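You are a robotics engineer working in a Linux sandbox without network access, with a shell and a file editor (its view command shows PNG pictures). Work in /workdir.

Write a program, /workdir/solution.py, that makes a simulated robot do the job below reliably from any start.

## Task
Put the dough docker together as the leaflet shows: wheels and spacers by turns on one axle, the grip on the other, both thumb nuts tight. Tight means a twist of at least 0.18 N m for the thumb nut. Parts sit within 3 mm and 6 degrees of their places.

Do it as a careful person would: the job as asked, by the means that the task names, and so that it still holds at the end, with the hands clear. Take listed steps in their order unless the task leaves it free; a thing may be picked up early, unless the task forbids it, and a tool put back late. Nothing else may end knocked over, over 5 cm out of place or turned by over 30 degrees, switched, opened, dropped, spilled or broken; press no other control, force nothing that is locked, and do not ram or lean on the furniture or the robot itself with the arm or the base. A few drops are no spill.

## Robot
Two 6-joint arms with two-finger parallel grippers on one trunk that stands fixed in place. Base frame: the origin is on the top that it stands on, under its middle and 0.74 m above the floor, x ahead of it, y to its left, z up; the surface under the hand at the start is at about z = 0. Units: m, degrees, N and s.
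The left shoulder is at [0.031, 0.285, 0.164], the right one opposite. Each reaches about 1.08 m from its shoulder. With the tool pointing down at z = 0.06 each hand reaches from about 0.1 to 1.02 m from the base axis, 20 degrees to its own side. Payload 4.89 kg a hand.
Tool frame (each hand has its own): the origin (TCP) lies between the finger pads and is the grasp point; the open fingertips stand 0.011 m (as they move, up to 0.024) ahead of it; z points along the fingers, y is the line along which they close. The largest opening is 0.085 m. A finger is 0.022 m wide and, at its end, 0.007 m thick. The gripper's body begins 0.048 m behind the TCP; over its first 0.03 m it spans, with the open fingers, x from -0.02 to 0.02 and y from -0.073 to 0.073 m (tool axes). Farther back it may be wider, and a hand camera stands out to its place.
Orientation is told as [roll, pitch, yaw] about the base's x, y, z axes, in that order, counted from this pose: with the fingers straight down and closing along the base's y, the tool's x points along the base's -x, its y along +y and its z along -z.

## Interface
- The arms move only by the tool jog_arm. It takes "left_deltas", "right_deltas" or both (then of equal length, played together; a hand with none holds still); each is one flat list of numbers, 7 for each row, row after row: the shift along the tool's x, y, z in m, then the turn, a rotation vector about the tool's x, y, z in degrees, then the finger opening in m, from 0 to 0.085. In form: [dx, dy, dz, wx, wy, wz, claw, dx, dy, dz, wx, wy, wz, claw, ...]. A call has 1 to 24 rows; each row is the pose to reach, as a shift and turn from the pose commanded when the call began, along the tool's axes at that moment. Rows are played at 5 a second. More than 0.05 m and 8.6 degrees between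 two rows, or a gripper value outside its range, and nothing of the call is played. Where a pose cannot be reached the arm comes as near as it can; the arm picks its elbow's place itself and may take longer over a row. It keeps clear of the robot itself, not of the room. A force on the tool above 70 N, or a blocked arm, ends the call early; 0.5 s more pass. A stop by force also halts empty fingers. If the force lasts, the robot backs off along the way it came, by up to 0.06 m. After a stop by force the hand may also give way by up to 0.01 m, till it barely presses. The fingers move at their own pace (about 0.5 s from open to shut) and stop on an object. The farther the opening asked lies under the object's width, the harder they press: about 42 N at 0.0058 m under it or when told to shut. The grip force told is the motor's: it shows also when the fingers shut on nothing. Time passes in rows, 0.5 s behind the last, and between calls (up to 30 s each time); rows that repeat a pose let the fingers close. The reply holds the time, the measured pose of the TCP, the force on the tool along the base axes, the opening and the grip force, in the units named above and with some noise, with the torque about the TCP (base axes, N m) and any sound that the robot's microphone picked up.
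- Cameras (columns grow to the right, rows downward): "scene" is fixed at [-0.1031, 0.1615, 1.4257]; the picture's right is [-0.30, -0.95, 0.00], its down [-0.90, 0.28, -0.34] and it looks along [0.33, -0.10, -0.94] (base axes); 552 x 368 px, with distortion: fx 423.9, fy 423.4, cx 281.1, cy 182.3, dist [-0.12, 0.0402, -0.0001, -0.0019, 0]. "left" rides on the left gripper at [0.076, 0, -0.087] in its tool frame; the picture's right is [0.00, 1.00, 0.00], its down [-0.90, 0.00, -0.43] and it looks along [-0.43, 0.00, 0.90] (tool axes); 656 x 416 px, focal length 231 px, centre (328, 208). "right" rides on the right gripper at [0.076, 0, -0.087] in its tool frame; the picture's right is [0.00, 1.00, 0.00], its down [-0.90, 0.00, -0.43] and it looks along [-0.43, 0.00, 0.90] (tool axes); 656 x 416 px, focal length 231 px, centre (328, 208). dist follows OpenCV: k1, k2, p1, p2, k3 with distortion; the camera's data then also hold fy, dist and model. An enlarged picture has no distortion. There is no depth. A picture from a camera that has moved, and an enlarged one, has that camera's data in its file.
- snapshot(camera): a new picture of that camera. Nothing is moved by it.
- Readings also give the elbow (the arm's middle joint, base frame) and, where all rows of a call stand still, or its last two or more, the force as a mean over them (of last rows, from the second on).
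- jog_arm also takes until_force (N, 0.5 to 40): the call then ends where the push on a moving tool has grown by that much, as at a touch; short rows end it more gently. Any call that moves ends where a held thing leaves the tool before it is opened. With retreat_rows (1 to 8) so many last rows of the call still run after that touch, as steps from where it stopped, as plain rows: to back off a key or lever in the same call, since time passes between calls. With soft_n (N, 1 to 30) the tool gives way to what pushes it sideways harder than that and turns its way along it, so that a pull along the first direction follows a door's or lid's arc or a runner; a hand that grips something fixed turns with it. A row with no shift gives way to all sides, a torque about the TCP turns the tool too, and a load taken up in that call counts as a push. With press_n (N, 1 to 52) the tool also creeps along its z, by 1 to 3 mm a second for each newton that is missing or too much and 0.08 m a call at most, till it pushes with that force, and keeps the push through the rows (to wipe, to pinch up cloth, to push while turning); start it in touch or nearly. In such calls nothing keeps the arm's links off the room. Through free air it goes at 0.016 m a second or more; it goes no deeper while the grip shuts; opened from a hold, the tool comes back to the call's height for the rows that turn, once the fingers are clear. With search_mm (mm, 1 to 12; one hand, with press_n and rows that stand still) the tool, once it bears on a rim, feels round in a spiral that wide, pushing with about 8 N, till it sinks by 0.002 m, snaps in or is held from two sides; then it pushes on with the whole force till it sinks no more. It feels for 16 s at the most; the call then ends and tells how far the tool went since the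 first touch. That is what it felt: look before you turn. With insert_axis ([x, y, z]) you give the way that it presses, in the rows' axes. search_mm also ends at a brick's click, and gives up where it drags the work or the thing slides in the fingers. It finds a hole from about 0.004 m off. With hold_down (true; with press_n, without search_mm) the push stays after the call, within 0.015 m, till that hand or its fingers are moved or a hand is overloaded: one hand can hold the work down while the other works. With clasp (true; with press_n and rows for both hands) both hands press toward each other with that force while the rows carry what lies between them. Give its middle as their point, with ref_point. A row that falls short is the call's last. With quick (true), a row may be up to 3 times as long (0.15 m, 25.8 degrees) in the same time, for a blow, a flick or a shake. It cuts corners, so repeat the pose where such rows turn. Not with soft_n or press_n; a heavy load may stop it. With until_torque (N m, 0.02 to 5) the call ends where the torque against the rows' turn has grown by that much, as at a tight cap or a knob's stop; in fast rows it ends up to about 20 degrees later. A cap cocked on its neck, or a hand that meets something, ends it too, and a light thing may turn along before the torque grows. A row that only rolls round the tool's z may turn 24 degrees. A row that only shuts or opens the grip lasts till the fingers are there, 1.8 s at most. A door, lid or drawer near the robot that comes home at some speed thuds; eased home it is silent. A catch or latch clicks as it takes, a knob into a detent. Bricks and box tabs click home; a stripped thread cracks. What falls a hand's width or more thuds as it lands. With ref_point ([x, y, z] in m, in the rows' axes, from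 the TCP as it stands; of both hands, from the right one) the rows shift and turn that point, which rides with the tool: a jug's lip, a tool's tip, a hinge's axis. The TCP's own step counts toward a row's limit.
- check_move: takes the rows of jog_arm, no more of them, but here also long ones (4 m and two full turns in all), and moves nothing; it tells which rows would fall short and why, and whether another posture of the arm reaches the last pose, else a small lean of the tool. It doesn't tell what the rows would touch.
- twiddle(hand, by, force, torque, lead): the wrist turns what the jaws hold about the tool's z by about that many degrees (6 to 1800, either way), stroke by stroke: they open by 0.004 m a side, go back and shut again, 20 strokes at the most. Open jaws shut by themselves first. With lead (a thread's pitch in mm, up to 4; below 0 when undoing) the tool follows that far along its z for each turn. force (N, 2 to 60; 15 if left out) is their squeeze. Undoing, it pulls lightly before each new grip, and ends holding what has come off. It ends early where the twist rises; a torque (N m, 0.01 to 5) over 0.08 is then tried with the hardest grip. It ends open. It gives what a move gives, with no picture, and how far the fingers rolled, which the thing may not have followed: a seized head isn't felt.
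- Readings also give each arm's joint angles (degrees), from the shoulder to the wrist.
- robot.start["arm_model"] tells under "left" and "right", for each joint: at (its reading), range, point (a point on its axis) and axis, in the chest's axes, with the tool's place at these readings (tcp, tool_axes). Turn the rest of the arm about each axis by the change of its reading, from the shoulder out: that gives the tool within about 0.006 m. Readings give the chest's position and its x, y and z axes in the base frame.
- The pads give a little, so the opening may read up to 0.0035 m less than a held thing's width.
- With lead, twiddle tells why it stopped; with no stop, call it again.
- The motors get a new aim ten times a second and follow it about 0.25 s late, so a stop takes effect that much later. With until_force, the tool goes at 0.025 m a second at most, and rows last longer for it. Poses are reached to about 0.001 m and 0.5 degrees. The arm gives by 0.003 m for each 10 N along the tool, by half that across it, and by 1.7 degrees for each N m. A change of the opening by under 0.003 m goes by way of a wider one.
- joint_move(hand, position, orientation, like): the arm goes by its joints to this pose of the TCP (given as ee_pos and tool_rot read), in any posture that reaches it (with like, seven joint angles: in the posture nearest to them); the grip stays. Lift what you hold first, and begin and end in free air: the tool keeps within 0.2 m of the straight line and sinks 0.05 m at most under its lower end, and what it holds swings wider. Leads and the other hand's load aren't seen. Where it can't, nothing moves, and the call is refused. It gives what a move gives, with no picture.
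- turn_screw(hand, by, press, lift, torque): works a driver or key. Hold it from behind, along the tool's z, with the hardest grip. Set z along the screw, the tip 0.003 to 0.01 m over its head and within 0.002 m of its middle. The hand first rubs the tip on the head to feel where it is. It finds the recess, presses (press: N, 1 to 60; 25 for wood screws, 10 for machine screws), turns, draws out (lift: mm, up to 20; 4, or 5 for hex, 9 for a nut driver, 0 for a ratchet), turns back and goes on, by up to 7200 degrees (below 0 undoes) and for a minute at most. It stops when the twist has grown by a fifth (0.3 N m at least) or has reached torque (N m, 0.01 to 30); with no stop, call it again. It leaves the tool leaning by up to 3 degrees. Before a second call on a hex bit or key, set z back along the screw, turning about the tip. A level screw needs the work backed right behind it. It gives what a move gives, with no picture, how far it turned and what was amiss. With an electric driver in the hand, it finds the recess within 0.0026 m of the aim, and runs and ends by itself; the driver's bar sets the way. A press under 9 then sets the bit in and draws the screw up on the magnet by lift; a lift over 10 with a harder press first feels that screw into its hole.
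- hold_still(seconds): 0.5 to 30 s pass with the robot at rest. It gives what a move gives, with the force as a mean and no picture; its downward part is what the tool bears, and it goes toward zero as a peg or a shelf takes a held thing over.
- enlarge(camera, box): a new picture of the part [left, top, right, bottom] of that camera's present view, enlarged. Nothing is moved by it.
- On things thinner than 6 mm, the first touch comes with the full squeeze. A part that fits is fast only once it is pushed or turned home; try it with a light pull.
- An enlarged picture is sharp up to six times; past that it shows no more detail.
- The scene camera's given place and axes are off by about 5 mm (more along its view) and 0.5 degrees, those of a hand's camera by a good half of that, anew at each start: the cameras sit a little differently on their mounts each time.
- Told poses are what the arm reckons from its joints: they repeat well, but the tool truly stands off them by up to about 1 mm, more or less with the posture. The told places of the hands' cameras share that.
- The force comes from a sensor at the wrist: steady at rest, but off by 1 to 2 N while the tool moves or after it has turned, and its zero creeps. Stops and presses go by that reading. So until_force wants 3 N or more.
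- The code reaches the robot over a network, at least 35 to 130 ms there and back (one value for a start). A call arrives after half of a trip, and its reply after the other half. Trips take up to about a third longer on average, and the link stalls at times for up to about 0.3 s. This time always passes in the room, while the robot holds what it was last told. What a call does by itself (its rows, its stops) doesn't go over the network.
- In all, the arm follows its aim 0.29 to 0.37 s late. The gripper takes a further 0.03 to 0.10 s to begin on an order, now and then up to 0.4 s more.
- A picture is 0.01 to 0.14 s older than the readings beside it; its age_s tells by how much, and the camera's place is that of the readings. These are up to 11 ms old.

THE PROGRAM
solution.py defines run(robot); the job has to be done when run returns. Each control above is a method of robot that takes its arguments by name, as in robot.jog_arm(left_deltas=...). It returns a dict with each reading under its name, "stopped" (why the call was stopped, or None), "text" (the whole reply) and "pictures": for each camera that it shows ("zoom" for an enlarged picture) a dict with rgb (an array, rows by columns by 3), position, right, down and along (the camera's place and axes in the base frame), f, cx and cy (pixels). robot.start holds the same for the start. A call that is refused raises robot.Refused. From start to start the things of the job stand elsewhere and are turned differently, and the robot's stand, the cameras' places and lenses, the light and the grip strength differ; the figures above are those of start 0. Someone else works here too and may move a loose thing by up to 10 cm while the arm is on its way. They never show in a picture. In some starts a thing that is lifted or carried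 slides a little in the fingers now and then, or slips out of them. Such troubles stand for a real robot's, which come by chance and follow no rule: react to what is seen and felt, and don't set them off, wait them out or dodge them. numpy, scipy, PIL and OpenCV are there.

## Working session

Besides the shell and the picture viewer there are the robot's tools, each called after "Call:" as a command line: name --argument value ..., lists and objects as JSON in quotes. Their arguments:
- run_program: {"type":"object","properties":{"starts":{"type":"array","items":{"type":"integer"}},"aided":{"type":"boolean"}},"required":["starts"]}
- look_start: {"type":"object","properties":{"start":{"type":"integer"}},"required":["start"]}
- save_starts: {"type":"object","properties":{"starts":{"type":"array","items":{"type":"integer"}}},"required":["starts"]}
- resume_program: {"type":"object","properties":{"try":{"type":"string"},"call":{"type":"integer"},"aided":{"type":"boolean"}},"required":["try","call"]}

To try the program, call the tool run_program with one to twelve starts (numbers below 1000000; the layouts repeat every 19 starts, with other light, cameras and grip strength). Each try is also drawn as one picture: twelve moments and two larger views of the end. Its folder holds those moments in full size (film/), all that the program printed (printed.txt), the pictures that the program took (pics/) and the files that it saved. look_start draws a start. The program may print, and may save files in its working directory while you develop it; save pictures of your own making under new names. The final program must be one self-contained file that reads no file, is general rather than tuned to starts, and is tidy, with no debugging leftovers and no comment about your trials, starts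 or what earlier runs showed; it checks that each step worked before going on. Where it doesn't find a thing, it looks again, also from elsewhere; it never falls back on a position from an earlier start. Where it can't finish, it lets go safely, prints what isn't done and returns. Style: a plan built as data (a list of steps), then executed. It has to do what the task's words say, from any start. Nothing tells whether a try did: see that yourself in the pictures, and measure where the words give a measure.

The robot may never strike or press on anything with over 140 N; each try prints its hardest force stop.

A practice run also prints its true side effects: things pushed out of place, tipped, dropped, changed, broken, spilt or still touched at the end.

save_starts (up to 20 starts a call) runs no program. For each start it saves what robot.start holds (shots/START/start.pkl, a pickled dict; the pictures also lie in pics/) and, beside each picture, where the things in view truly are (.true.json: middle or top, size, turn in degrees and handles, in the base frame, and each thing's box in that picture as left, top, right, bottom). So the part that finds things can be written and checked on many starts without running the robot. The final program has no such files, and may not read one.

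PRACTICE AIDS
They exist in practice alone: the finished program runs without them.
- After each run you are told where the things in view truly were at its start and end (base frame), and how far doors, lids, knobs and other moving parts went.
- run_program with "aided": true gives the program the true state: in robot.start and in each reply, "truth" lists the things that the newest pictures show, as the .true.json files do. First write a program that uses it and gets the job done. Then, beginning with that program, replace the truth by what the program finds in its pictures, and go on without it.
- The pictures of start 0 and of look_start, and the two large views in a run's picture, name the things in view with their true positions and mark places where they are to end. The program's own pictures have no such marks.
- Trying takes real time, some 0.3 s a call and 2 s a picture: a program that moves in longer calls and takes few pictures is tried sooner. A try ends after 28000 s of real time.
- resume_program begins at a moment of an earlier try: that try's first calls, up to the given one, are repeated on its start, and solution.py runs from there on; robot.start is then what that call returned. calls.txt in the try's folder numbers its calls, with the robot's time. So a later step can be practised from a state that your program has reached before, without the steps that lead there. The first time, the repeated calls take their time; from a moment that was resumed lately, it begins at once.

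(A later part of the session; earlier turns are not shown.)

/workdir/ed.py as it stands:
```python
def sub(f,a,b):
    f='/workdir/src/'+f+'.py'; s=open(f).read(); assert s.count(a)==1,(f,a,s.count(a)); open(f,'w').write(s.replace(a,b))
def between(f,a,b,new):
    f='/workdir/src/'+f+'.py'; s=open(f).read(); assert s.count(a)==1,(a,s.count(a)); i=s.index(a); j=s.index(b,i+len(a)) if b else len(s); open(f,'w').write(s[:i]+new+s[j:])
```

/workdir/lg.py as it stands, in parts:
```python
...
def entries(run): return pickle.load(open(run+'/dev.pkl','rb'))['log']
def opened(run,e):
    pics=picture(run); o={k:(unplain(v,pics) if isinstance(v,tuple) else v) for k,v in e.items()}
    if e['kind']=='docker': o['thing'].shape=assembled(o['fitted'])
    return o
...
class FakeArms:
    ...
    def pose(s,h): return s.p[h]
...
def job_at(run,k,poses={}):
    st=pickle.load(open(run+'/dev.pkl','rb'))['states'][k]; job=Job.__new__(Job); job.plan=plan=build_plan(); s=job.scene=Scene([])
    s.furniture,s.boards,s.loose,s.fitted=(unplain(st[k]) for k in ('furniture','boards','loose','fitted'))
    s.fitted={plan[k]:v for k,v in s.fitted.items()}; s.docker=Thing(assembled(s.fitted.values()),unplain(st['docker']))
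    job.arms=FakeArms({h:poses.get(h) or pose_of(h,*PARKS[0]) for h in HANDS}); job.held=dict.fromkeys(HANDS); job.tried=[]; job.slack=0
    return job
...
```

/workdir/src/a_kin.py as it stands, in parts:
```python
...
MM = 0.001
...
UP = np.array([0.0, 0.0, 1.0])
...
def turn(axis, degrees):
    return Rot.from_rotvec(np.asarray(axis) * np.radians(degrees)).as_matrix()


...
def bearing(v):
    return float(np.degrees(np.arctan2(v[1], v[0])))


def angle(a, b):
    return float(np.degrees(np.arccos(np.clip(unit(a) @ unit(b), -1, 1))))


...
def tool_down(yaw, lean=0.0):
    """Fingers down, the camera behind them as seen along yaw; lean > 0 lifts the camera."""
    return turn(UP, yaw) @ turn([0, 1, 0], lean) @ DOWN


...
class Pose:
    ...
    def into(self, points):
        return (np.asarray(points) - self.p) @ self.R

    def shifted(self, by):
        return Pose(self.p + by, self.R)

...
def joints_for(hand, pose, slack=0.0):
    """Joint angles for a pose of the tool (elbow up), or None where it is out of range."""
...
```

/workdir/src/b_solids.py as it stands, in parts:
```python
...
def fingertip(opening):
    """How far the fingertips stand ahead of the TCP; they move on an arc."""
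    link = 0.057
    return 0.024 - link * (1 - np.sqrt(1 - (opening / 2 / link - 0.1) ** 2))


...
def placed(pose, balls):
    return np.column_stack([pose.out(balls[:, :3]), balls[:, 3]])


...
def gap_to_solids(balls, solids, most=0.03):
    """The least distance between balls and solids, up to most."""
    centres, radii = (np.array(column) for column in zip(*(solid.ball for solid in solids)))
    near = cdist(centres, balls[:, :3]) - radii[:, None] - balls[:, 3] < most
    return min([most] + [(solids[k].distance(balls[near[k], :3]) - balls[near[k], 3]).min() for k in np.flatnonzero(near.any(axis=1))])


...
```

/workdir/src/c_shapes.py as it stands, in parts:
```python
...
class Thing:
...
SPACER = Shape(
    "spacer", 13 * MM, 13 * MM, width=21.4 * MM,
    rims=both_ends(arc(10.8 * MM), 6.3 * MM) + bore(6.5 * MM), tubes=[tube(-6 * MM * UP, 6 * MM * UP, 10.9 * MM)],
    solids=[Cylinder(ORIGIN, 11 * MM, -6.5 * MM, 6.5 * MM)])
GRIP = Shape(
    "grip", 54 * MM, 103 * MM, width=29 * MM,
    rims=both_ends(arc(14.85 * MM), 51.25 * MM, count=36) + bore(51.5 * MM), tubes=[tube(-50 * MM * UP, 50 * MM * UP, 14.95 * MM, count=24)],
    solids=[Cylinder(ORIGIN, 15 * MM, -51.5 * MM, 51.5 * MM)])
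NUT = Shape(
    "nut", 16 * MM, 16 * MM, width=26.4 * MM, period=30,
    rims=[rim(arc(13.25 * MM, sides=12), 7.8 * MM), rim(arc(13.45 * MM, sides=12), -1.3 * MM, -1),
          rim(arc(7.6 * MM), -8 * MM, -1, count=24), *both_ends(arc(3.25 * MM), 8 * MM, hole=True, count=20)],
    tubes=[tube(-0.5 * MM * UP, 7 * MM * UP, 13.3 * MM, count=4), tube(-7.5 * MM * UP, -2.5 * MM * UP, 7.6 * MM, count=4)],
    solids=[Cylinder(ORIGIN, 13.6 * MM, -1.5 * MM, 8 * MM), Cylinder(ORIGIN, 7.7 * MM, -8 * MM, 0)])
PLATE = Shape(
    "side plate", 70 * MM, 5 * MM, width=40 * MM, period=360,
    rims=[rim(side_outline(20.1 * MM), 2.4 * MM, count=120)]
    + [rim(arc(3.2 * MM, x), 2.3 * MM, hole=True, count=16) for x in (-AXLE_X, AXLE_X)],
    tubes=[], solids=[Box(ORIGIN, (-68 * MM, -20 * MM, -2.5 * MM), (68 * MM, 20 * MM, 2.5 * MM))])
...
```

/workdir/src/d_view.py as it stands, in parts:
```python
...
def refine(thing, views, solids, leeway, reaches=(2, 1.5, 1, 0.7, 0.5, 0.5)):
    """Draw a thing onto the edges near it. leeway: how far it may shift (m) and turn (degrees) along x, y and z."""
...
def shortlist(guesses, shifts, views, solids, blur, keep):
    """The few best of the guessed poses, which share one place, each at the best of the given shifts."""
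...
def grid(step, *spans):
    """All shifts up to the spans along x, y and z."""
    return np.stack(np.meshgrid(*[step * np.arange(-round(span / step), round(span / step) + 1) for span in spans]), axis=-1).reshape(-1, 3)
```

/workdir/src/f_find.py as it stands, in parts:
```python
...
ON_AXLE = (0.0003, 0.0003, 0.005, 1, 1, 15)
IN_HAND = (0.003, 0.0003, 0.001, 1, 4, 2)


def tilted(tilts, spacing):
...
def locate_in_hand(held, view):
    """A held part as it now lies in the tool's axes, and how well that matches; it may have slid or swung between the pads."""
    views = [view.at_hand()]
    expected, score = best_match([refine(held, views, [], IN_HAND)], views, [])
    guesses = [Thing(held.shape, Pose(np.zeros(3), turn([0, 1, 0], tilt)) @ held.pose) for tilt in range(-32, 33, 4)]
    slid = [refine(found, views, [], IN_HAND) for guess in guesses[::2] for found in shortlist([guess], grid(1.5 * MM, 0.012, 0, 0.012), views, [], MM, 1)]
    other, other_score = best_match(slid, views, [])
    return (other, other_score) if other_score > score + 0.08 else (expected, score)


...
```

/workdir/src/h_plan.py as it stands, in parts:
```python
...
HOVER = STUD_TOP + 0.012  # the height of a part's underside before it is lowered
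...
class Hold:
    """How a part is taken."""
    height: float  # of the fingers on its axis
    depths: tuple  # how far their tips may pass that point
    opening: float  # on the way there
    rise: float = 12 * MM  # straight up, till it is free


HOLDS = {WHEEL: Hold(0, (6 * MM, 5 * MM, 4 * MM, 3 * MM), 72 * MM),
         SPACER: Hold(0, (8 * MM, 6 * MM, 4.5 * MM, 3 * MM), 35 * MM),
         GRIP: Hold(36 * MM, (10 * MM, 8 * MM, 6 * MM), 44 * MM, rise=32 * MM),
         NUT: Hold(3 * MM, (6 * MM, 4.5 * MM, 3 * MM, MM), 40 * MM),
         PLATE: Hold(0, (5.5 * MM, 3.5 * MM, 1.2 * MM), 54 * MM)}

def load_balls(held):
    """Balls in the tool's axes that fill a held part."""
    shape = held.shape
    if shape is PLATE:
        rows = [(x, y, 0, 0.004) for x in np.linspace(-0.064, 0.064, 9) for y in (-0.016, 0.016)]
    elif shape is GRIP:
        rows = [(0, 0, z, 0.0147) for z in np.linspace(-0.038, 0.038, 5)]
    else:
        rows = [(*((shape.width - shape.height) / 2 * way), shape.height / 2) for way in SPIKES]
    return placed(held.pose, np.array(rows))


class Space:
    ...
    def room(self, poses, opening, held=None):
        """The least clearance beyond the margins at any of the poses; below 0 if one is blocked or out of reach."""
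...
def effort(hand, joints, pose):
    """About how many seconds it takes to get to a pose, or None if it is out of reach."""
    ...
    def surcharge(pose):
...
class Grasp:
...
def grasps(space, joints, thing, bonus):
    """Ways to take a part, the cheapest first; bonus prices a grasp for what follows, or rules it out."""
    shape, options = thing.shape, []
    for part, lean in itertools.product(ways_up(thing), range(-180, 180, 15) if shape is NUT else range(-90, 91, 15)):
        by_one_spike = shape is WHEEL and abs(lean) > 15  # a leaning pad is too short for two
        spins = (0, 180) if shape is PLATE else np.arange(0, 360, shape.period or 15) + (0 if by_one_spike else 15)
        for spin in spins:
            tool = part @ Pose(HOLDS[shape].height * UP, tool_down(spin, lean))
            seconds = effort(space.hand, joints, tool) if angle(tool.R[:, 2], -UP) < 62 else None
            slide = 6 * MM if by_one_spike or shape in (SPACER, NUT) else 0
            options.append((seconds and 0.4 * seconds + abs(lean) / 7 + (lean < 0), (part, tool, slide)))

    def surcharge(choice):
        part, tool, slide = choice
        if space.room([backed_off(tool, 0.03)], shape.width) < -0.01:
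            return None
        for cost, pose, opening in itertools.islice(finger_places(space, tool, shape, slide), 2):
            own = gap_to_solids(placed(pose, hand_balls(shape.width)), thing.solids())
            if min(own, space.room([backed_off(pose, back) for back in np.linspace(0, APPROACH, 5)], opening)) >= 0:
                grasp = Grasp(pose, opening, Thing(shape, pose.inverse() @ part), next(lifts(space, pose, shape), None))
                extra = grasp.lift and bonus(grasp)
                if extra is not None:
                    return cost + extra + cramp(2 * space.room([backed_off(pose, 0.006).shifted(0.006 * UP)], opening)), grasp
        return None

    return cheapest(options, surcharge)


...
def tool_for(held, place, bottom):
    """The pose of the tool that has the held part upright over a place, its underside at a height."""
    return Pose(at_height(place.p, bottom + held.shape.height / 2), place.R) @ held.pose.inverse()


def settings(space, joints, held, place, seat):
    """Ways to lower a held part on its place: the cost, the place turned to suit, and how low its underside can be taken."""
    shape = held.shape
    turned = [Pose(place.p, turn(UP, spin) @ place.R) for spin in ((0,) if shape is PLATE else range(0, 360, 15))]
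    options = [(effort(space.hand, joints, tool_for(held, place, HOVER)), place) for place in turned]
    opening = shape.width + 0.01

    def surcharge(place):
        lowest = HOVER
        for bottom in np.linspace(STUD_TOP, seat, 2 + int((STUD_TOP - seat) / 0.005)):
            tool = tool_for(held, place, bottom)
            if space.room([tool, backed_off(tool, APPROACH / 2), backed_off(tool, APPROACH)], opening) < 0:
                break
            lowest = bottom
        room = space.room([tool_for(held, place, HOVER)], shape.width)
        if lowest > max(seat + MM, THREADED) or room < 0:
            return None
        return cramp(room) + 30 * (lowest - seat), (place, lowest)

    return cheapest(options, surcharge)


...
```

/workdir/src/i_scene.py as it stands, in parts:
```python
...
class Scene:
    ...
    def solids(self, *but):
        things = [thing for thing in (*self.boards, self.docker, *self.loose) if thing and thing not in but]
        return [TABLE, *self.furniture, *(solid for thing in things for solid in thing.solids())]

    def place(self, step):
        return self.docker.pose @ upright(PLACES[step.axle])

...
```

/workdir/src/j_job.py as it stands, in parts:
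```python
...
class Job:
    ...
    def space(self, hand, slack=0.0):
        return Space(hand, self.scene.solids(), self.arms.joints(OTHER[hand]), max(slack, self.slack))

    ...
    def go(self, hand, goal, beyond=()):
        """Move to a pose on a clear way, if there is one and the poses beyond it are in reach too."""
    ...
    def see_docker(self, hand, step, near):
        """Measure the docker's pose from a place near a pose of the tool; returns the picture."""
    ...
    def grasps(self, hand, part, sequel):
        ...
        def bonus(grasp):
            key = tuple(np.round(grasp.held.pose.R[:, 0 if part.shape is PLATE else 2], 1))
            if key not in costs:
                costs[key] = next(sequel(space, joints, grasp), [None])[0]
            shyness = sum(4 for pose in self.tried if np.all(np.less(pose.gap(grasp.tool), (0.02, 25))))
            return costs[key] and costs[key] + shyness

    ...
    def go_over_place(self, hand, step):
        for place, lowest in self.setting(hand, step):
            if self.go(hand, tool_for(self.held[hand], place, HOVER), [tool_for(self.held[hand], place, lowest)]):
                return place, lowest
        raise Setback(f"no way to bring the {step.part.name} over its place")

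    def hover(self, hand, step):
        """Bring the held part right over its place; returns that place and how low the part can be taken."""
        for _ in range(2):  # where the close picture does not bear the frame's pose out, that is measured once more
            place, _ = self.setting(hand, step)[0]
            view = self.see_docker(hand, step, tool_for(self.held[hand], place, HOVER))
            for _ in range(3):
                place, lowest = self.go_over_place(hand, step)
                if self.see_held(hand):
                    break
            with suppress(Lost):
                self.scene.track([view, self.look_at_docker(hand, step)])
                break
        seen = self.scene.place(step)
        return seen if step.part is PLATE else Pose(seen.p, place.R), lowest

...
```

View /workdir/tmp/m1.png

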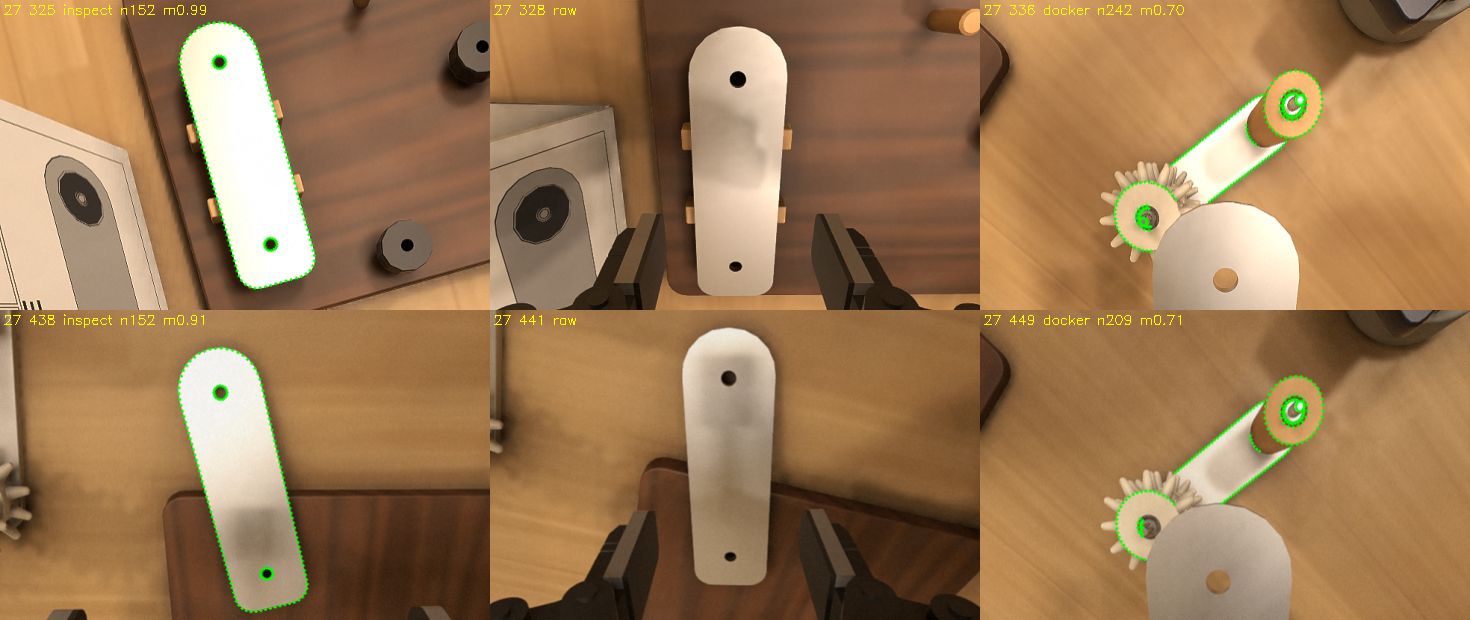

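```bash
cd /workdir && cat > t31.py <<'E'
from lg import *
run='runs/024_start127'; L=entries(run)
for hand,call,pick in (('right',336,328),('left',449,441)):
    e=[e for e in L if e['call']==call][0]; o=opened(run,e); v=o['views'][-1]
    print([ (t['name'],t['centre'],t['tilt'],t['yaw']) for t in e['truth'] if 'plate' in t['name']])
    print('tool',v.tool.p*1000,bearing(-v.tool.R[:,0]),angle(v.tool.R[:,2],-UP))
    job=job_at(run,8,{hand:v.tool}); job.scene.loose=[t for t in job.scene.loose if t.shape is not PLATE]
    held=Thing(PLATE,Pose(np.array([0,0,fingertip(PLATE.width)-5.5*MM]),np.diag([1.,-1,-1])))
    f,s=locate_in_hand(held,v); print('in hand',f.pose.p*1000,Rot.from_matrix(f.pose.R@held.pose.R.T).as_rotvec(degrees=True),s)
    job.held[hand]=held; job.arms.claw[hand]=0
    job.go_over_place(hand,job.plan[8])
    for h,path in job.arms.moves:
        for P in path:
            print(P.p*1000,round(bearing(-P.R[:,0])),round(angle(P.R[:,2],-UP)),'gap plate',round(1000*gap_to_solids(placed(P,load_balls(held)),job.scene.solids()),1),'room',round(1000*job.space(hand).room([P],.04),1), joints_for(hand,P))
E
python3 t31.py; grep -h "left the tool" runs/0[012]*/log.txt | grep STOP | cut -c1-70 | wc -l; grep "STOP.*left the tool" runs/0[012]*/log.txt | cut -c1-80
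```

```text
[('side plate', [0.237, 0.057, 0.236], 0, -135.0)]
tool [237.4  56.6 254.3] 44.88502011138387 0.4585037887914601
in hand [-0.16  0.02 16.78] [ 0.03 -0.38  0.15] 0.9093013028481197
[230.24  50.32 239.88] 37 0 gap plate 30.0 room 30.0 [ 54.44   0.77 104.99 105.44  89.76  17.32]
[222.81  43.53 225.56] 29 0 gap plate 30.0 room 30.0 [ 54.7    0.09 107.88 107.7   89.77  25.34]
[215.13  36.22 211.36] 22 0 gap plate 30.0 room 30.0 [ 54.97  -0.59 110.77 109.96  89.79  33.36]
[207.21  28.41 197.3 ] 14 0 gap plate 30.0 room 30.0 [ 55.23  -1.27 113.66 112.22  89.81  41.38]
[199.06  20.1  183.41] 6 0 gap plate 30.0 room 30.0 [ 55.49  -1.96 116.55 114.48  89.83  49.41]
[190.7   11.28 169.69] -2 0 gap plate 23.6 room 30.0 [ 55.75  -2.64 119.44 116.74  89.84  57.43]
[182.13   1.97 156.18] -9 0 gap plate 14.8 room 30.0 [ 56.02  -3.32 122.33 119.    89.86  65.45]
[('side plate', [0.235, 0.056, 0.234], 2, -135.0)]
tool [235.6  55.8 255. ] 44.80031475649818 0.2745188755538587
in hand [ 0.06  0.   17.09] [-0.15 -3.79  0.27] 0.8418634500367546
[230.2   46.38 241.03] 37 0 gap plate 30.0 room 30.0 [ 46.39 -12.63 116.81 104.37  89.89  83.44]
[223.99  37.46 226.96] 29 0 gap plate 30.0 room 30.0 [ 47.95 -11.16 117.8  106.78  89.9   77.26]
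[217.    29.1  212.83] 22 0 gap plate 30.0 room 30.0 [ 49.51  -9.69 118.79 109.19  89.91  71.07]
[209.28  21.32 198.66] 14 0 gap plate 30.0 room 30.0 [ 51.07  -8.22 119.78 111.59  89.91  64.88]
[200.86  14.19 184.47] 6 0 gap plate 30.0 room 30.0 [ 52.64  -6.75 120.77 114.    89.92  58.69]
[191.79   7.72 170.3 ] -2 0 gap plate 24.2 room 30.0 [ 54.2   -5.28 121.76 116.4   89.93  52.51]
[182.13   1.97 156.18] -9 0 gap plate 14.8 room 30.0 [ 55.76  -3.81 122.75 118.81  89.94  46.32]
10
runs/019_start96/log.txt:[323 527s] STOP stopped in row 1 (right hand): the held
runs/019_start99/log.txt:[287 429s] STOP stopped in row 1 (right hand): the held
runs/022_start116/log.txt:[276 439s] STOP stopped in row 7 (left hand): the held
runs/022_start122/log.txt:[230 342s] STOP stopped in row 17 (right hand): the he
runs/024_start122/log.txt:[38 73s] STOP stopped in row 10 (left hand): the held 
runs/024_start122/log.txt:[658 1008s] STOP stopped in row 8 (right hand): the he
runs/024_start127/log.txt:[338 463s] STOP stopped in row 8 (right hand): the hel
runs/024_start127/log.txt:[451 625s] STOP stopped in row 7 (left hand): the held
runs/024_start99/log.txt:[131 202s] STOP stopped in row 7 (right hand): the held
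runs/024_start99/log.txt:[228 345s] STOP stopped in row 9 (left hand): the held 
```

```bash
cd /workdir && cat t12.py; cat t6b.py; sed -n 60,148p src/a_kin.py
```

```text
from t6b import *
# offline: dropped parts in odd poses
rng=np.random.default_rng(int(sys.argv[1])); kind=sys.argv[2]
for n in range(int(sys.argv[3])):
    job=Job.__new__(Job); job.arms=FA(); job.scene=sc=world(int(rng.integers(19))); job.tried=[]; job.slack=0; job.held=dict.fromkeys(HANDS); t=time.time()
    shape,tilt,z={'nu':(NUT,180,.008),'ns':(NUT,90,.0134),'n6':(NUT,55,.0118),'pl':(PLATE,0,.0025),'sp':(SPACER,90,.011),'gr':(GRIP,90,.015),'wh':(WHEEL,0,.008)}[kind]
    plan=build_plan(); step=[s for s in plan if s.part is shape][-1]
    for s in plan[:plan.index(step)]:
        sc.note(s,s.seated()); sc.loose=[p for p in sc.loose if p.shape is not s.part]
    sc.loose=[p for p in sc.loose if p.shape is not shape]
    while True:
        xy=np.array([rng.uniform(.15,.42),rng.uniform(-.25,.25),0]); R=turn(UP,rng.uniform(0,360))@turn([0,1,0],tilt)
        pts=np.array([[x,y,0] for x in np.linspace(-.068,.068,7) for y in (-.02,0,.02)]) if shape is PLATE else np.array([[x,y,0] for x in np.linspace(-.052,.052,7) for y in (-.015,0,.015)]) if shape is GRIP else np.array(SPIKES)*shape.size
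        pts=pts@turn(UP,bearing(R[:,2] if shape is GRIP else R[:,0])).T
        ok=[g for g in (0,.012) if np.all(np.abs(np.min([s.distance(xy+pts+(g+.002)*UP) for s in sc.solids()],axis=0)-.002)<1e-4)]
        if ok: break
    part=Thing(shape,Pose(xy+(ok[0]+z)*UP,R)); sc.loose.append(part); out=f'{part.pose.p*1000} '
    pre,h,part,c,g=plan_take(job,step); out+=pre+(f'OK {h} l{angle(g.held.axis,-UP):.0f} v{angle(g.tool.R[:,2],-UP):.0f}' if g else 'NONE')
    print(kind,out,f'{time.time()-t:.0f}s',flush=True)
from t6 import *
def plan_take(job,step,tries=4):
    pre=''; job.slack=0
    for k in range(tries):
        h,part=job.choose(step); c,g=next(job.grasps_to_set(h,part,step),(None,None))
        if g: return pre,h,part,c,g
        _,g0=next(job.grasps_to_lay(h,part),(None,None))
        if not g0: job.slack=min(job.slack+.002,.004); pre+='SLACK '; continue
        _,tool=next(layings(job.space_when_parked(h,part),job.arms.joints(h),g0,free_spots(job.scene.solids(part),part.shape))); pre+=f'RELAY{h[0]} {part.pose.p[:2]*1000} v{angle(g0.tool.R[:,2],-UP):.0f} '
        part.pose=(tool@g0.held.pose).shifted(-.002*UP)
    return pre,h,part,None,None
if __name__=='__main__':
  for n in eval(sys.argv[1]):
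    job=Job.__new__(Job); job.arms=FA(); job.scene=world(n); job.tried=[]; job.slack=0; job.held=dict.fromkeys(HANDS); out=[]; t=time.time()
    for step in build_plan():
        if not any(t.shape is step.part for t in job.scene.loose): continue
        pre,h,part,c,g=plan_take(job,step)
        job.scene.loose.remove(part)
        if g:
            sp=job.space_when_parked(h); c2,(pl,low)=next(settings(sp,job.arms.joints(h),g.held,job.scene.place(step),step.low)); l,v=angle(g.held.axis,-UP),angle(g.tool.R[:,2],-UP)
            out.append(pre+f"{part.shape.name[:2]}{h[0].upper()}{c:.0f}"+(f" l{l:.0f} v{v:.0f} d{(low-step.seat)*1000:.0f}" if l+v>1 else '')+(' narrow' if g.opening<HOLDS[part.shape].opening else '')+(f' e{joints_for(h,g.tool)[2]:.0f}' if joints_for(h,g.tool)[2]>150 else ''))
        else: out.append(pre+f'{part.shape.name} NONE {part.pose.p*1000}')
        job.scene.note(step,step.seated())
    print(n,' | '.join(out),f'{time.time()-t:.0f}s',flush=True)


def tool_down(yaw, lean=0.0):
    """Fingers down, the camera behind them as seen along yaw; lean > 0 lifts the camera."""
    return turn(UP, yaw) @ turn([0, 1, 0], lean) @ DOWN


@dataclass
class Pose:
    p: np.ndarray
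    R: np.ndarray

    def __matmul__(self, other):
        return Pose(self.p + self.R @ other.p, self.R @ other.R)

    def inverse(self):
        return Pose(-self.R.T @ self.p, self.R.T)

    def out(self, points):
        return self.p + np.asarray(points) @ self.R.T

    def into(self, points):
        return (np.asarray(points) - self.p) @ self.R

    def shifted(self, by):
        return Pose(self.p + by, self.R)

    def toward(self, other, share):
        spin = Rot.from_matrix(self.R.T @ other.R).as_rotvec()
        return Pose(self.p + share * (other.p - self.p), self.R @ Rot.from_rotvec(share * spin).as_matrix())

    def gap(self, other):
        """Distance and angle to another pose."""
        return np.linalg.norm(other.p - self.p), np.degrees(Rot.from_matrix(self.R.T @ other.R).magnitude())


# ---------------------------------------------------------------- the arms

ARM_BASE = {hand: np.array([0.06, 0.42 * SIDE[hand], 0.164]) for hand in HANDS}
UPPER_ARM, FOREARM, WRIST_SIDE, WRIST_LINK, WRIST_TO_TCP = 0.425, 0.392, 0.134, 0.1, 0.242
JOINT_LOW = np.array([-165, -90, 12, -60, 20, -168])
JOINT_HIGH = np.array([165, 105, 158.5, 268, 160, 168])
CAMERA_MOUNT = Pose(np.array([0.0762, 0, -0.087]), Rot.from_euler("zxy", [90, 0, -25.46], degrees=True).as_matrix())


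def arm_plane(hand, base_angle):
    """The directions ahead and inward of an arm at this angle of its first joint."""
    return heading(-SIDE[hand] * base_angle), heading(-SIDE[hand] * (base_angle + 90))


def arm_points(hand, q):
    """Elbow, wrist joints and the tool's pose for six joint angles."""
    ahead, inward = arm_plane(hand, q[0])
    slope = np.radians([q[1], q[1] + q[2], q[1] + q[2] + 90 - q[3]])
    upper, fore, link = np.outer(np.sin(slope), ahead) + np.outer(np.cos(slope), UP)
    elbow = ARM_BASE[hand] + UPPER_ARM * upper
    wrist = elbow + FOREARM * fore
    centre = wrist + WRIST_SIDE * inward + WRIST_LINK * link
    bend, roll = np.radians(q[4]), np.radians(q[5])
    z = np.cos(bend) * inward + np.sin(bend) * SIDE[hand] * np.cross(link, inward)
    x = -np.cos(roll) * link + np.sin(roll) * SIDE[hand] * np.cross(z, link)
    return elbow, wrist, centre, Pose(centre + WRIST_TO_TCP * z, np.column_stack([x, np.cross(z, x), z]))


def forward(hand, q):
    return arm_points(hand, q)[3]


def joints_for(hand, pose, slack=0.0):
    """Joint angles for a pose of the tool (elbow up), or None where it is out of range."""
    x, z = pose.R[:, 0], pose.R[:, 2]
    centre = pose.p - WRIST_TO_TCP * z - ARM_BASE[hand]
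    radius = np.hypot(*centre[:2])
    if radius < WRIST_SIDE + 0.015:
        return None
    base_angle = wrap(-SIDE[hand] * bearing(centre) - np.degrees(np.arcsin(WRIST_SIDE / radius)))
    ahead, inward = arm_plane(hand, base_angle)
    link = SIDE[hand] * unit(np.cross(inward, z))
    wrist = centre - WRIST_LINK * link
    u, v = wrist @ ahead, wrist[2]
    cosine = (u * u + v * v - UPPER_ARM ** 2 - FOREARM ** 2) / (2 * UPPER_ARM * FOREARM)
    if abs(cosine) > 1:
        return None
    elbow = np.arccos(cosine)
    shoulder = np.arctan2(u, v) - np.arctan2(FOREARM * np.sin(elbow), UPPER_ARM + FOREARM * np.cos(elbow))
    pitch = shoulder + elbow + np.arctan2(link[2], link @ ahead)
    roll = np.arctan2(SIDE[hand] * x @ np.cross(z, link), -x @ link)
    q = np.r_[base_angle, np.degrees([shoulder, elbow, pitch, np.arccos(z @ inward), roll])]
    return q if np.all(q >= JOINT_LOW - slack) and np.all(q <= JOINT_HIGH + slack) else None
```

```bash
cd /workdir && cat src/b_solids.py | sed -n 60,152p; cat dv.py | head -60; cat ed.py mk.sh
```

```text
        start, step = start[..., :2], step[..., :2]
        nearest = np.clip(-(start * step).sum(-1) / np.maximum((step * step).sum(-1), 1e-12), enter, leave)
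        return (enter < leave) & (np.linalg.norm(start + nearest[..., None] * step, axis=-1) < self.radius - SKIN)


def upright(p, yaw=0.0):
    return Pose(np.array(p, float), turn(UP, yaw))


ORIGIN = upright([0, 0, 0])
TABLE = Box(ORIGIN, (-2, -2, -0.1), (2, 2, 0))
CAMERA_POST = [
    Cylinder(ORIGIN, 0.053, 0, 0.06),
    Box(ORIGIN, (-0.13, -0.028, 0.06), (0.071, 0.028, 0.107)),
    Cylinder(Pose(np.array([-0.005, 0, 0.1]), turn([0, 1, 0], -8)), 0.03, 0, 1.0),
]
ARM_FEET = [Cylinder(upright(at_height(base, 0)), 0.072, 0, 0.03) for base in ARM_BASE.values()]


def fingertip(opening):
    """How far the fingertips stand ahead of the TCP; they move on an arc."""
    link = 0.057
    return 0.024 - link * (1 - np.sqrt(1 - (opening / 2 / link - 0.1) ** 2))


def finger_boxes(tool, opening):
    """The gripper as its own camera sees it, with a small margin."""
    inner, tip = opening / 2 - 0.0015, fingertip(opening) + 0.0015
    boxes = [Box(tool, (-0.021, -0.075, -0.11), (0.021, 0.075, -0.051))]
    for x, y0, y1, z0, z1 in ((0.0125, inner, inner + 0.01, tip - 0.04, tip),
                              (0.0125, inner + 0.005, inner + 0.018, tip - 0.04, tip - 0.003),
                              (0.02, inner, 0.075, -0.06, tip - 0.036),
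                              (0.02, min(inner, 0.008), 0.075, -0.06, -0.03)):
        boxes += [Box(tool, (-x, y0, z0), (x, y1, z1)), Box(tool, (-x, -y1, z0), (x, -y0, z1))]
    return boxes


@cache
def finger_balls(opening):
    """Balls (x, y, z, radius) in the tool's axes that fill the two finger ends."""
    inner, tip = opening / 2, fingertip(opening)
    rows = [(x, inner + y, tip - z, 0.0035) for x in (-0.0075, 0, 0.0075)
            for y, z in ((0.0035, 0.0035), (0.0105, 0.009), (0.0035, 0.014), (0.011, 0.02), (0.0035, 0.028))]
    rows += [(x, inner + y, tip - 0.001, 0.001) for x in (-0.01, 0.01) for y in (0.001, 0.006)]
    return np.array([(x, s * y, z, r) for x, y, z, r in rows for s in (-1, 1)])


@cache
def hand_balls(opening):
    """Balls in the tool's axes that fill the hand behind the finger ends, with its camera."""
    inner, tip = opening / 2, fingertip(opening)
    pairs = [(0, inner + 0.014, tip - 0.046, 0.016), (0, inner / 2 + 0.037, -0.047, 0.016),
             (0, 0.051, -0.072, 0.019), (0, 0.02, -0.069, 0.022), (0, 0.025, -0.097, 0.022),
             (0.082, 0.008, -0.102, 0.022)]
    singles = [(0, 0, -0.125, 0.04), (-0.038, 0, -0.095, 0.02), (-0.038, 0, -0.115, 0.02), (0.052, 0, -0.118, 0.014),
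               (0, 0, -0.165, 0.045), (0, 0, -0.21, 0.045), (0, 0, -0.258, 0.046)]
    return np.array([(x, s * y, z, r) for x, y, z, r in pairs for s in (-1, 1)] + singles)


def placed(pose, balls):
    return np.column_stack([pose.out(balls[:, :3]), balls[:, 3]])


def arm_balls(hand, q):
    """Balls that fill the arm: its foot with the upper arm, and the links from the elbow to the wrist."""
    elbow, wrist, centre, _ = arm_points(hand, q)
    base, (ahead, inward) = ARM_BASE[hand], arm_plane(hand, q[0])

    def row(a, b, count, radius):
        return np.column_stack([np.linspace(a, b, count), np.full(count, radius)])

    bend, cap = wrist + WRIST_SIDE * inward, base + 0.187 * inward - 0.036 * UP
    near = [row(at_height(base, 0.03), base, 3, 0.07), row(base + 0.07 * inward, base + 0.14 * inward, 2, 0.07),
            row(base + 0.138 * inward, elbow + 0.138 * inward, 9, 0.054),
            row(cap - 0.025 * ahead, cap + 0.025 * ahead, 3, 0.03)]
    far = [row(elbow, elbow + 0.14 * inward, 3, 0.068), row(elbow, wrist, 9, 0.046),
           row(wrist - 0.01 * inward, bend, 4, 0.048), row(bend - 0.15 * (centre - bend), centre, 3, 0.048)]
    return np.vstack(near), np.vstack(far)


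def whole_arm(hand, q):
    return np.vstack([*arm_balls(hand, q), placed(forward(hand, q), np.vstack([hand_balls(0.085), finger_balls(0.085)]))])


def gap_to_solids(balls, solids, most=0.03):
    """The least distance between balls and solids, up to most."""
    centres, radii = (np.array(column) for column in zip(*(solid.ball for solid in solids)))
    near = cdist(centres, balls[:, :3]) - radii[:, None] - balls[:, 3] < most
    return min([most] + [(solids[k].distance(balls[near[k], :3]) - balls[near[k], 3]).min() for k in np.flatnonzero(near.any(axis=1))])


def gap_to_balls(a, b):
    return (cdist(a[:, :3], b[:, :3]) - a[:, None, 3] - b[None, :, 3]).min()
import pickle,sys,time,glob,json
for f in sorted(glob.glob('/workdir/src/[a-x]_*.py')): exec(compile(open(f).read(),f,'exec'))
np.set_printoptions(suppress=True,linewidth=170,precision=2)
def cam_axes(pic): return Rot.from_matrix(np.array([pic['right'],pic['down'],pic['along']]).T).as_matrix()
def mkview(s,mount=CAMERA_MOUNT):
    return View(s['pic'],Pose(s['pose'][0],cam_axes(s['pic'])@CAMERA_MOUNT.R.T),mount,s['opening'])
def draw(view,things,solids=(),scale=1,crop=None,text=''):
    im=cv2.resize(view.rgb[:,:,::-1],None,fx=scale,fy=scale,interpolation=cv2.INTER_CUBIC)
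    for t in things:
        _,px,n=view.outline(t,solids)
        for p in px: cv2.circle(im,tuple(np.round(((p+.5)*scale-.5)*16).astype(int).tolist()),14,(0,255,0),-1,cv2.LINE_AA,4)
    if crop is not None:
        c=(view.project(things[0].pose.p if crop is True else crop)+.5)*scale; r=things[0].shape.size*1.35/view.grain(things[0].pose.p)*scale
        k=320/(2*r); im=cv2.warpAffine(im,np.array([[k,0,160-k*c[0]],[0,k,160-k*c[1]]]),(320,320),flags=cv2.INTER_CUBIC if k>1 else cv2.INTER_AREA)
    cv2.putText(im,text,(3,14),0,.45,(0,255,255)); return im
def sheet(ims,cols,out='tmp/m1.png'):
    ims=list(ims)
    while len(ims)%cols: ims.append(ims[0]*0)
    cv2.imwrite(out,np.vstack([np.hstack(ims[k:k+cols]) for k in range(0,len(ims),cols)]))
def load(run, tags=('survey','cal')):
    S=pickle.load(open(run+'/views.pkl','rb')); out={}
    for s in S:
        if s['pic']['rgb'].ndim<3: s['pic']['rgb']=cv2.imdecode(s['pic']['rgb'],1)
    for h in HANDS:
        mine=[s for s in S if s['hand']==h]
        cal=[s for s in mine if s['tag'] in tags]
        off=np.mean([s['pic']['position']-s['pose'][0]-cam_axes(s['pic'])@CAMERA_MOUNT.R.T@CAMERA_MOUNT.p for s in (cal or mine)],axis=0) if mine else 0
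        for s in mine:
            R=cam_axes(s['pic'])@CAMERA_MOUNT.R.T
            s['view']=View(s['pic'],Pose(s['pic']['position']-off-R@CAMERA_MOUNT.p,R),CAMERA_MOUNT,s['opening'])
        if cal:
            m,pts=calibrate([s['view'] for s in cal]); out[h]=(m,pts)
            for s in mine: s['view'].mount=m
    return S,out
NAMES={'spiked wheel':WHEEL,'spacer':SPACER,'thumb nut':NUT,'wooden grip':GRIP,'side plate':PLATE,'docker frame':FRAME,'drying board':BOARD}
def from_truth(T):
    out=[]
    for t in T:
        sh=NAMES.get(t['name'])
        if sh is None: continue
        c=np.array(t['centre'],float)
        if sh in (FRAME,BOARD): c[2]=0
        th=Thing(sh,upright(c,t['yaw'])); th.tilt=t['tilt']; out.append(th)
    return out
def truth_of(start): return json.load(open(f'/workdir/shots/{start%19}/pics/000_scene.true.json'))
def leaflet_solids(T):
    L=[t for t in T if 'leaflet' in t['name']][0]
    P=upright(at_height(L['centre'],0),L['yaw']+90)
    slope=np.degrees(np.arctan2(.265,.193))
    return [Box(P@Pose(np.array([-.0965,0,0]),turn([0,1,0],-slope)),(0,-.21,-.1),(.33,.21,0)),Box(P,(.0965,-2,0),(1,2,2))]
def true_world(T):
    things=from_truth(T)
    boards=[t for t in things if t.shape is BOARD]
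    for b in boards:
        if b.pose.p[1]<0: b.shape=PEG_BOARD
        b.pose=b.pose@upright([0,0,0],0)
    return things
import os
def cached(run):
    f='/workdir/tmp/'+run.replace('/','_')+'.cal'
def sub(f,a,b):
    f='/workdir/src/'+f+'.py'; s=open(f).read(); assert s.count(a)==1,(f,a,s.count(a)); open(f,'w').write(s.replace(a,b))
def between(f,a,b,new):
    f='/workdir/src/'+f+'.py'; s=open(f).read(); assert s.count(a)==1,(a,s.count(a)); i=s.index(a); j=s.index(b,i+len(a)) if b else len(s); open(f,'w').write(s[:i]+new+s[j:])
#!/bin/bash
# mk.sh [final] | mk.sh dev [RUNDIR DONE] [STEPS]
cd /workdir
if [ "$1" = final ]; then cat src/[a-w]_*.py > solution.py; else
cat src/[a-x]_*.py > solution.py
if [ -n "$2" ] && [ "$2" != - ]; then python3 - "$2" "$3" >> solution.py <<'P'
import sys,pickle,zlib,base64
st=pickle.load(open(sys.argv[1]+'/dev.pkl','rb'))['states'][int(sys.argv[2])]
print('RESUME =',repr(base64.b64encode(zlib.compress(pickle.dumps(st))).decode())); print('resume at call',st['call'],file=sys.stderr)
P
fi
[ -n "$4" ] && echo "STEPS = $4" >> solution.py
fi
python3 -c "import ast;ast.parse(open('solution.py').read())" && wc -l solution.py
```

```bash
cd /workdir && cp -r src src_024 && python3 - <<'E'
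from ed import *
# slides of the grip
sub('h_plan','''    rise: float = 12 * MM  # straight up, till it is free
''','''    rise: float = 12 * MM  # straight up, till it is free
    sag: float = 0.0  # how far it may slide down and still be held
    offsets: tuple = (0,)  # of the fingers along a long, flat part
''')
sub('h_plan','44 * MM, rise=32 * MM),','44 * MM, rise=32 * MM, sag=SLIDE),')
sub('h_plan','1.2 * MM), 54 * MM)}','1.2 * MM), 54 * MM, offsets=(0, -22 * MM, 22 * MM, -44 * MM, 44 * MM))}')
sub('h_plan','''    """Balls in the tool's axes that fill a held part."""''','''    """Balls in the tool's axes that fill a held part and the room that it may slide into."""''')
sub('h_plan','np.linspace(-0.038, 0.038, 5)]','np.linspace(-0.038 - SLIDE, 0.038, 6)]')
between('h_plan','''        for spin in spins:
            tool = part @''','''    def surcharge(choice):
        part, tool, slide''','''        for spin, offset in itertools.product(spins, HOLDS[shape].offsets):
            tool = part @ Pose(np.array([offset, 0, HOLDS[shape].height]), tool_down(spin, lean))
            seconds = effort(space.hand, joints, tool) if angle(tool.R[:, 2], -UP) < 62 else None
            slide = 6 * MM if by_one_spike or shape in (SPACER, NUT) else 0
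            options.append((seconds and 0.4 * seconds + abs(lean) / 7 + (lean < 0) + 300 * abs(offset), (part, tool, slide)))

''')
sub('h_plan','''def settings(space, joints, held, place, seat):''','''def tool_over(held, place):
    """The pose of the tool from which the held part is lowered on a place."""
    return tool_for(held, place, HOVER + HOLDS[held.shape].sag)


def settings(space, joints, held, place, seat):''')
sub('h_plan','effort(space.hand, joints, tool_for(held, place, HOVER)), place)','effort(space.hand, joints, tool_over(held, place)), place)')
sub('h_plan','space.room([tool_for(held, place, HOVER)], shape.width)','space.room([tool_over(held, place), tool_for(held, place, HOVER)], shape.width)')
sub('j_job','self.go(hand, tool_for(self.held[hand], place, HOVER), [','self.go(hand, tool_over(self.held[hand], place), [')
sub('j_job','self.see_docker(hand, step, tool_for(self.held[hand], place, HOVER))','self.see_docker(hand, step, tool_over(self.held[hand], place))')
sub('j_job','''            key = tuple(np.round(grasp.held.pose.R[:, 0 if part.shape is PLATE else 2], 1))
''','''            key = (*np.round(grasp.held.pose.R[:, 0 if part.shape is PLATE else 2], 1), round(grasp.held.pose.p[0] / 0.02))
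''')
sub('f_find','''IN_HAND = (0.003, 0.0003, 0.001, 1, 4, 2)
''','''IN_HAND = (0.003, 0.0003, 0.001, 1, 4, 2)
SLIDE = 0.024  # the grip may slide down this far between the pads
''')
between('f_find','''    guesses = [Thing(held.shape, Pose(np.zeros(3), turn([0, 1, 0], tilt)) @ held.pose) for tilt in range(-32, 33, 4)]''','''    other, other_score''','''    guesses = [Pose(np.zeros(3), turn([0, 1, 0], tilt)) @ held.pose for tilt in range(-32, 33, 8)]
    guesses += [held.pose.shifted(-share * SLIDE * held.axis) for share in (0.4, 0.6, 0.8, 1) if held.shape is GRIP]
    shifts = grid(1.5 * MM, 0.012, 0, 0.012)
    slid = [refine(shortlist([Thing(held.shape, pose)], shifts, views, [], MM, 1)[0], views, [], IN_HAND) for pose in guesses]
''')
E
cat > t32.py <<'E'
from lg import *
for run in sorted(glob.glob('runs/02[24]_start*')):
    try: L=entries(run)
    except Exception: continue
    for e in L:
        if e['kind']=='hand' and e['before'][1][1]=='grip':
            o=opened(run,e); v=o['views'][0]; held=o['before']; t=time.time(); f,s=locate_in_hand(held,v)
            print(run,e['call'],(f.pose.p-held.pose.p)*1000,round(s,2),'was',(o['thing'].pose.p-held.pose.p)*1000,f'{time.time()-t:.1f}s')
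E
python3 t32.py
```

```text
runs/022_start114 263 [-0.78  0.16  0.55] 0.92 was [-0.78  0.16  0.55] 0.3s
runs/022_start118 260 [ 0.75 -0.26 -0.76] 0.8 was [ 0.75 -0.26 -0.76] 0.3s
runs/022_start121 264 [-0.31 -0.27  0.41] 0.76 was [-0.31 -0.27  0.41] 0.3s
runs/022_start123 251 [ 0.47 -0.08 -0.6 ] 0.65 was [ 0.47 -0.08 -0.6 ] 0.2s
runs/022_start132 393 [ 0.75 -0.5  -0.9 ] 0.58 was [ 0.75 -0.5  -0.9 ] 0.2s
runs/024_start103 263 [-0.2   0.09 -0.95] 0.59 was [-0.2   0.09 -0.95] 0.2s
runs/024_start113 260 [ 0.92 -0.8  -1.4 ] 0.62 was [ 0.92 -0.8  -1.4 ] 0.2s
runs/024_start116 265 [-0.79  0.32  1.05] 0.69 was [-0.79  0.32  1.05] 0.2s
runs/024_start122 329 [ 0.16 -0.04 18.51] 0.79 was [-0.09 -0.01  0.12] 0.3s
runs/024_start127 311 [ 1.21 -0.07 -0.94] 0.81 was [ 1.21 -0.07 -0.94] 0.3s
runs/024_start132 261 [ 0.62 -0.1  -0.83] 0.51 was [ 0.62 -0.1  -0.83] 0.3s
runs/024_start99 435 [ 0.79  0.05 -0.76] 0.81 was [ 0.79  0.05 -0.76] 0.3s
```

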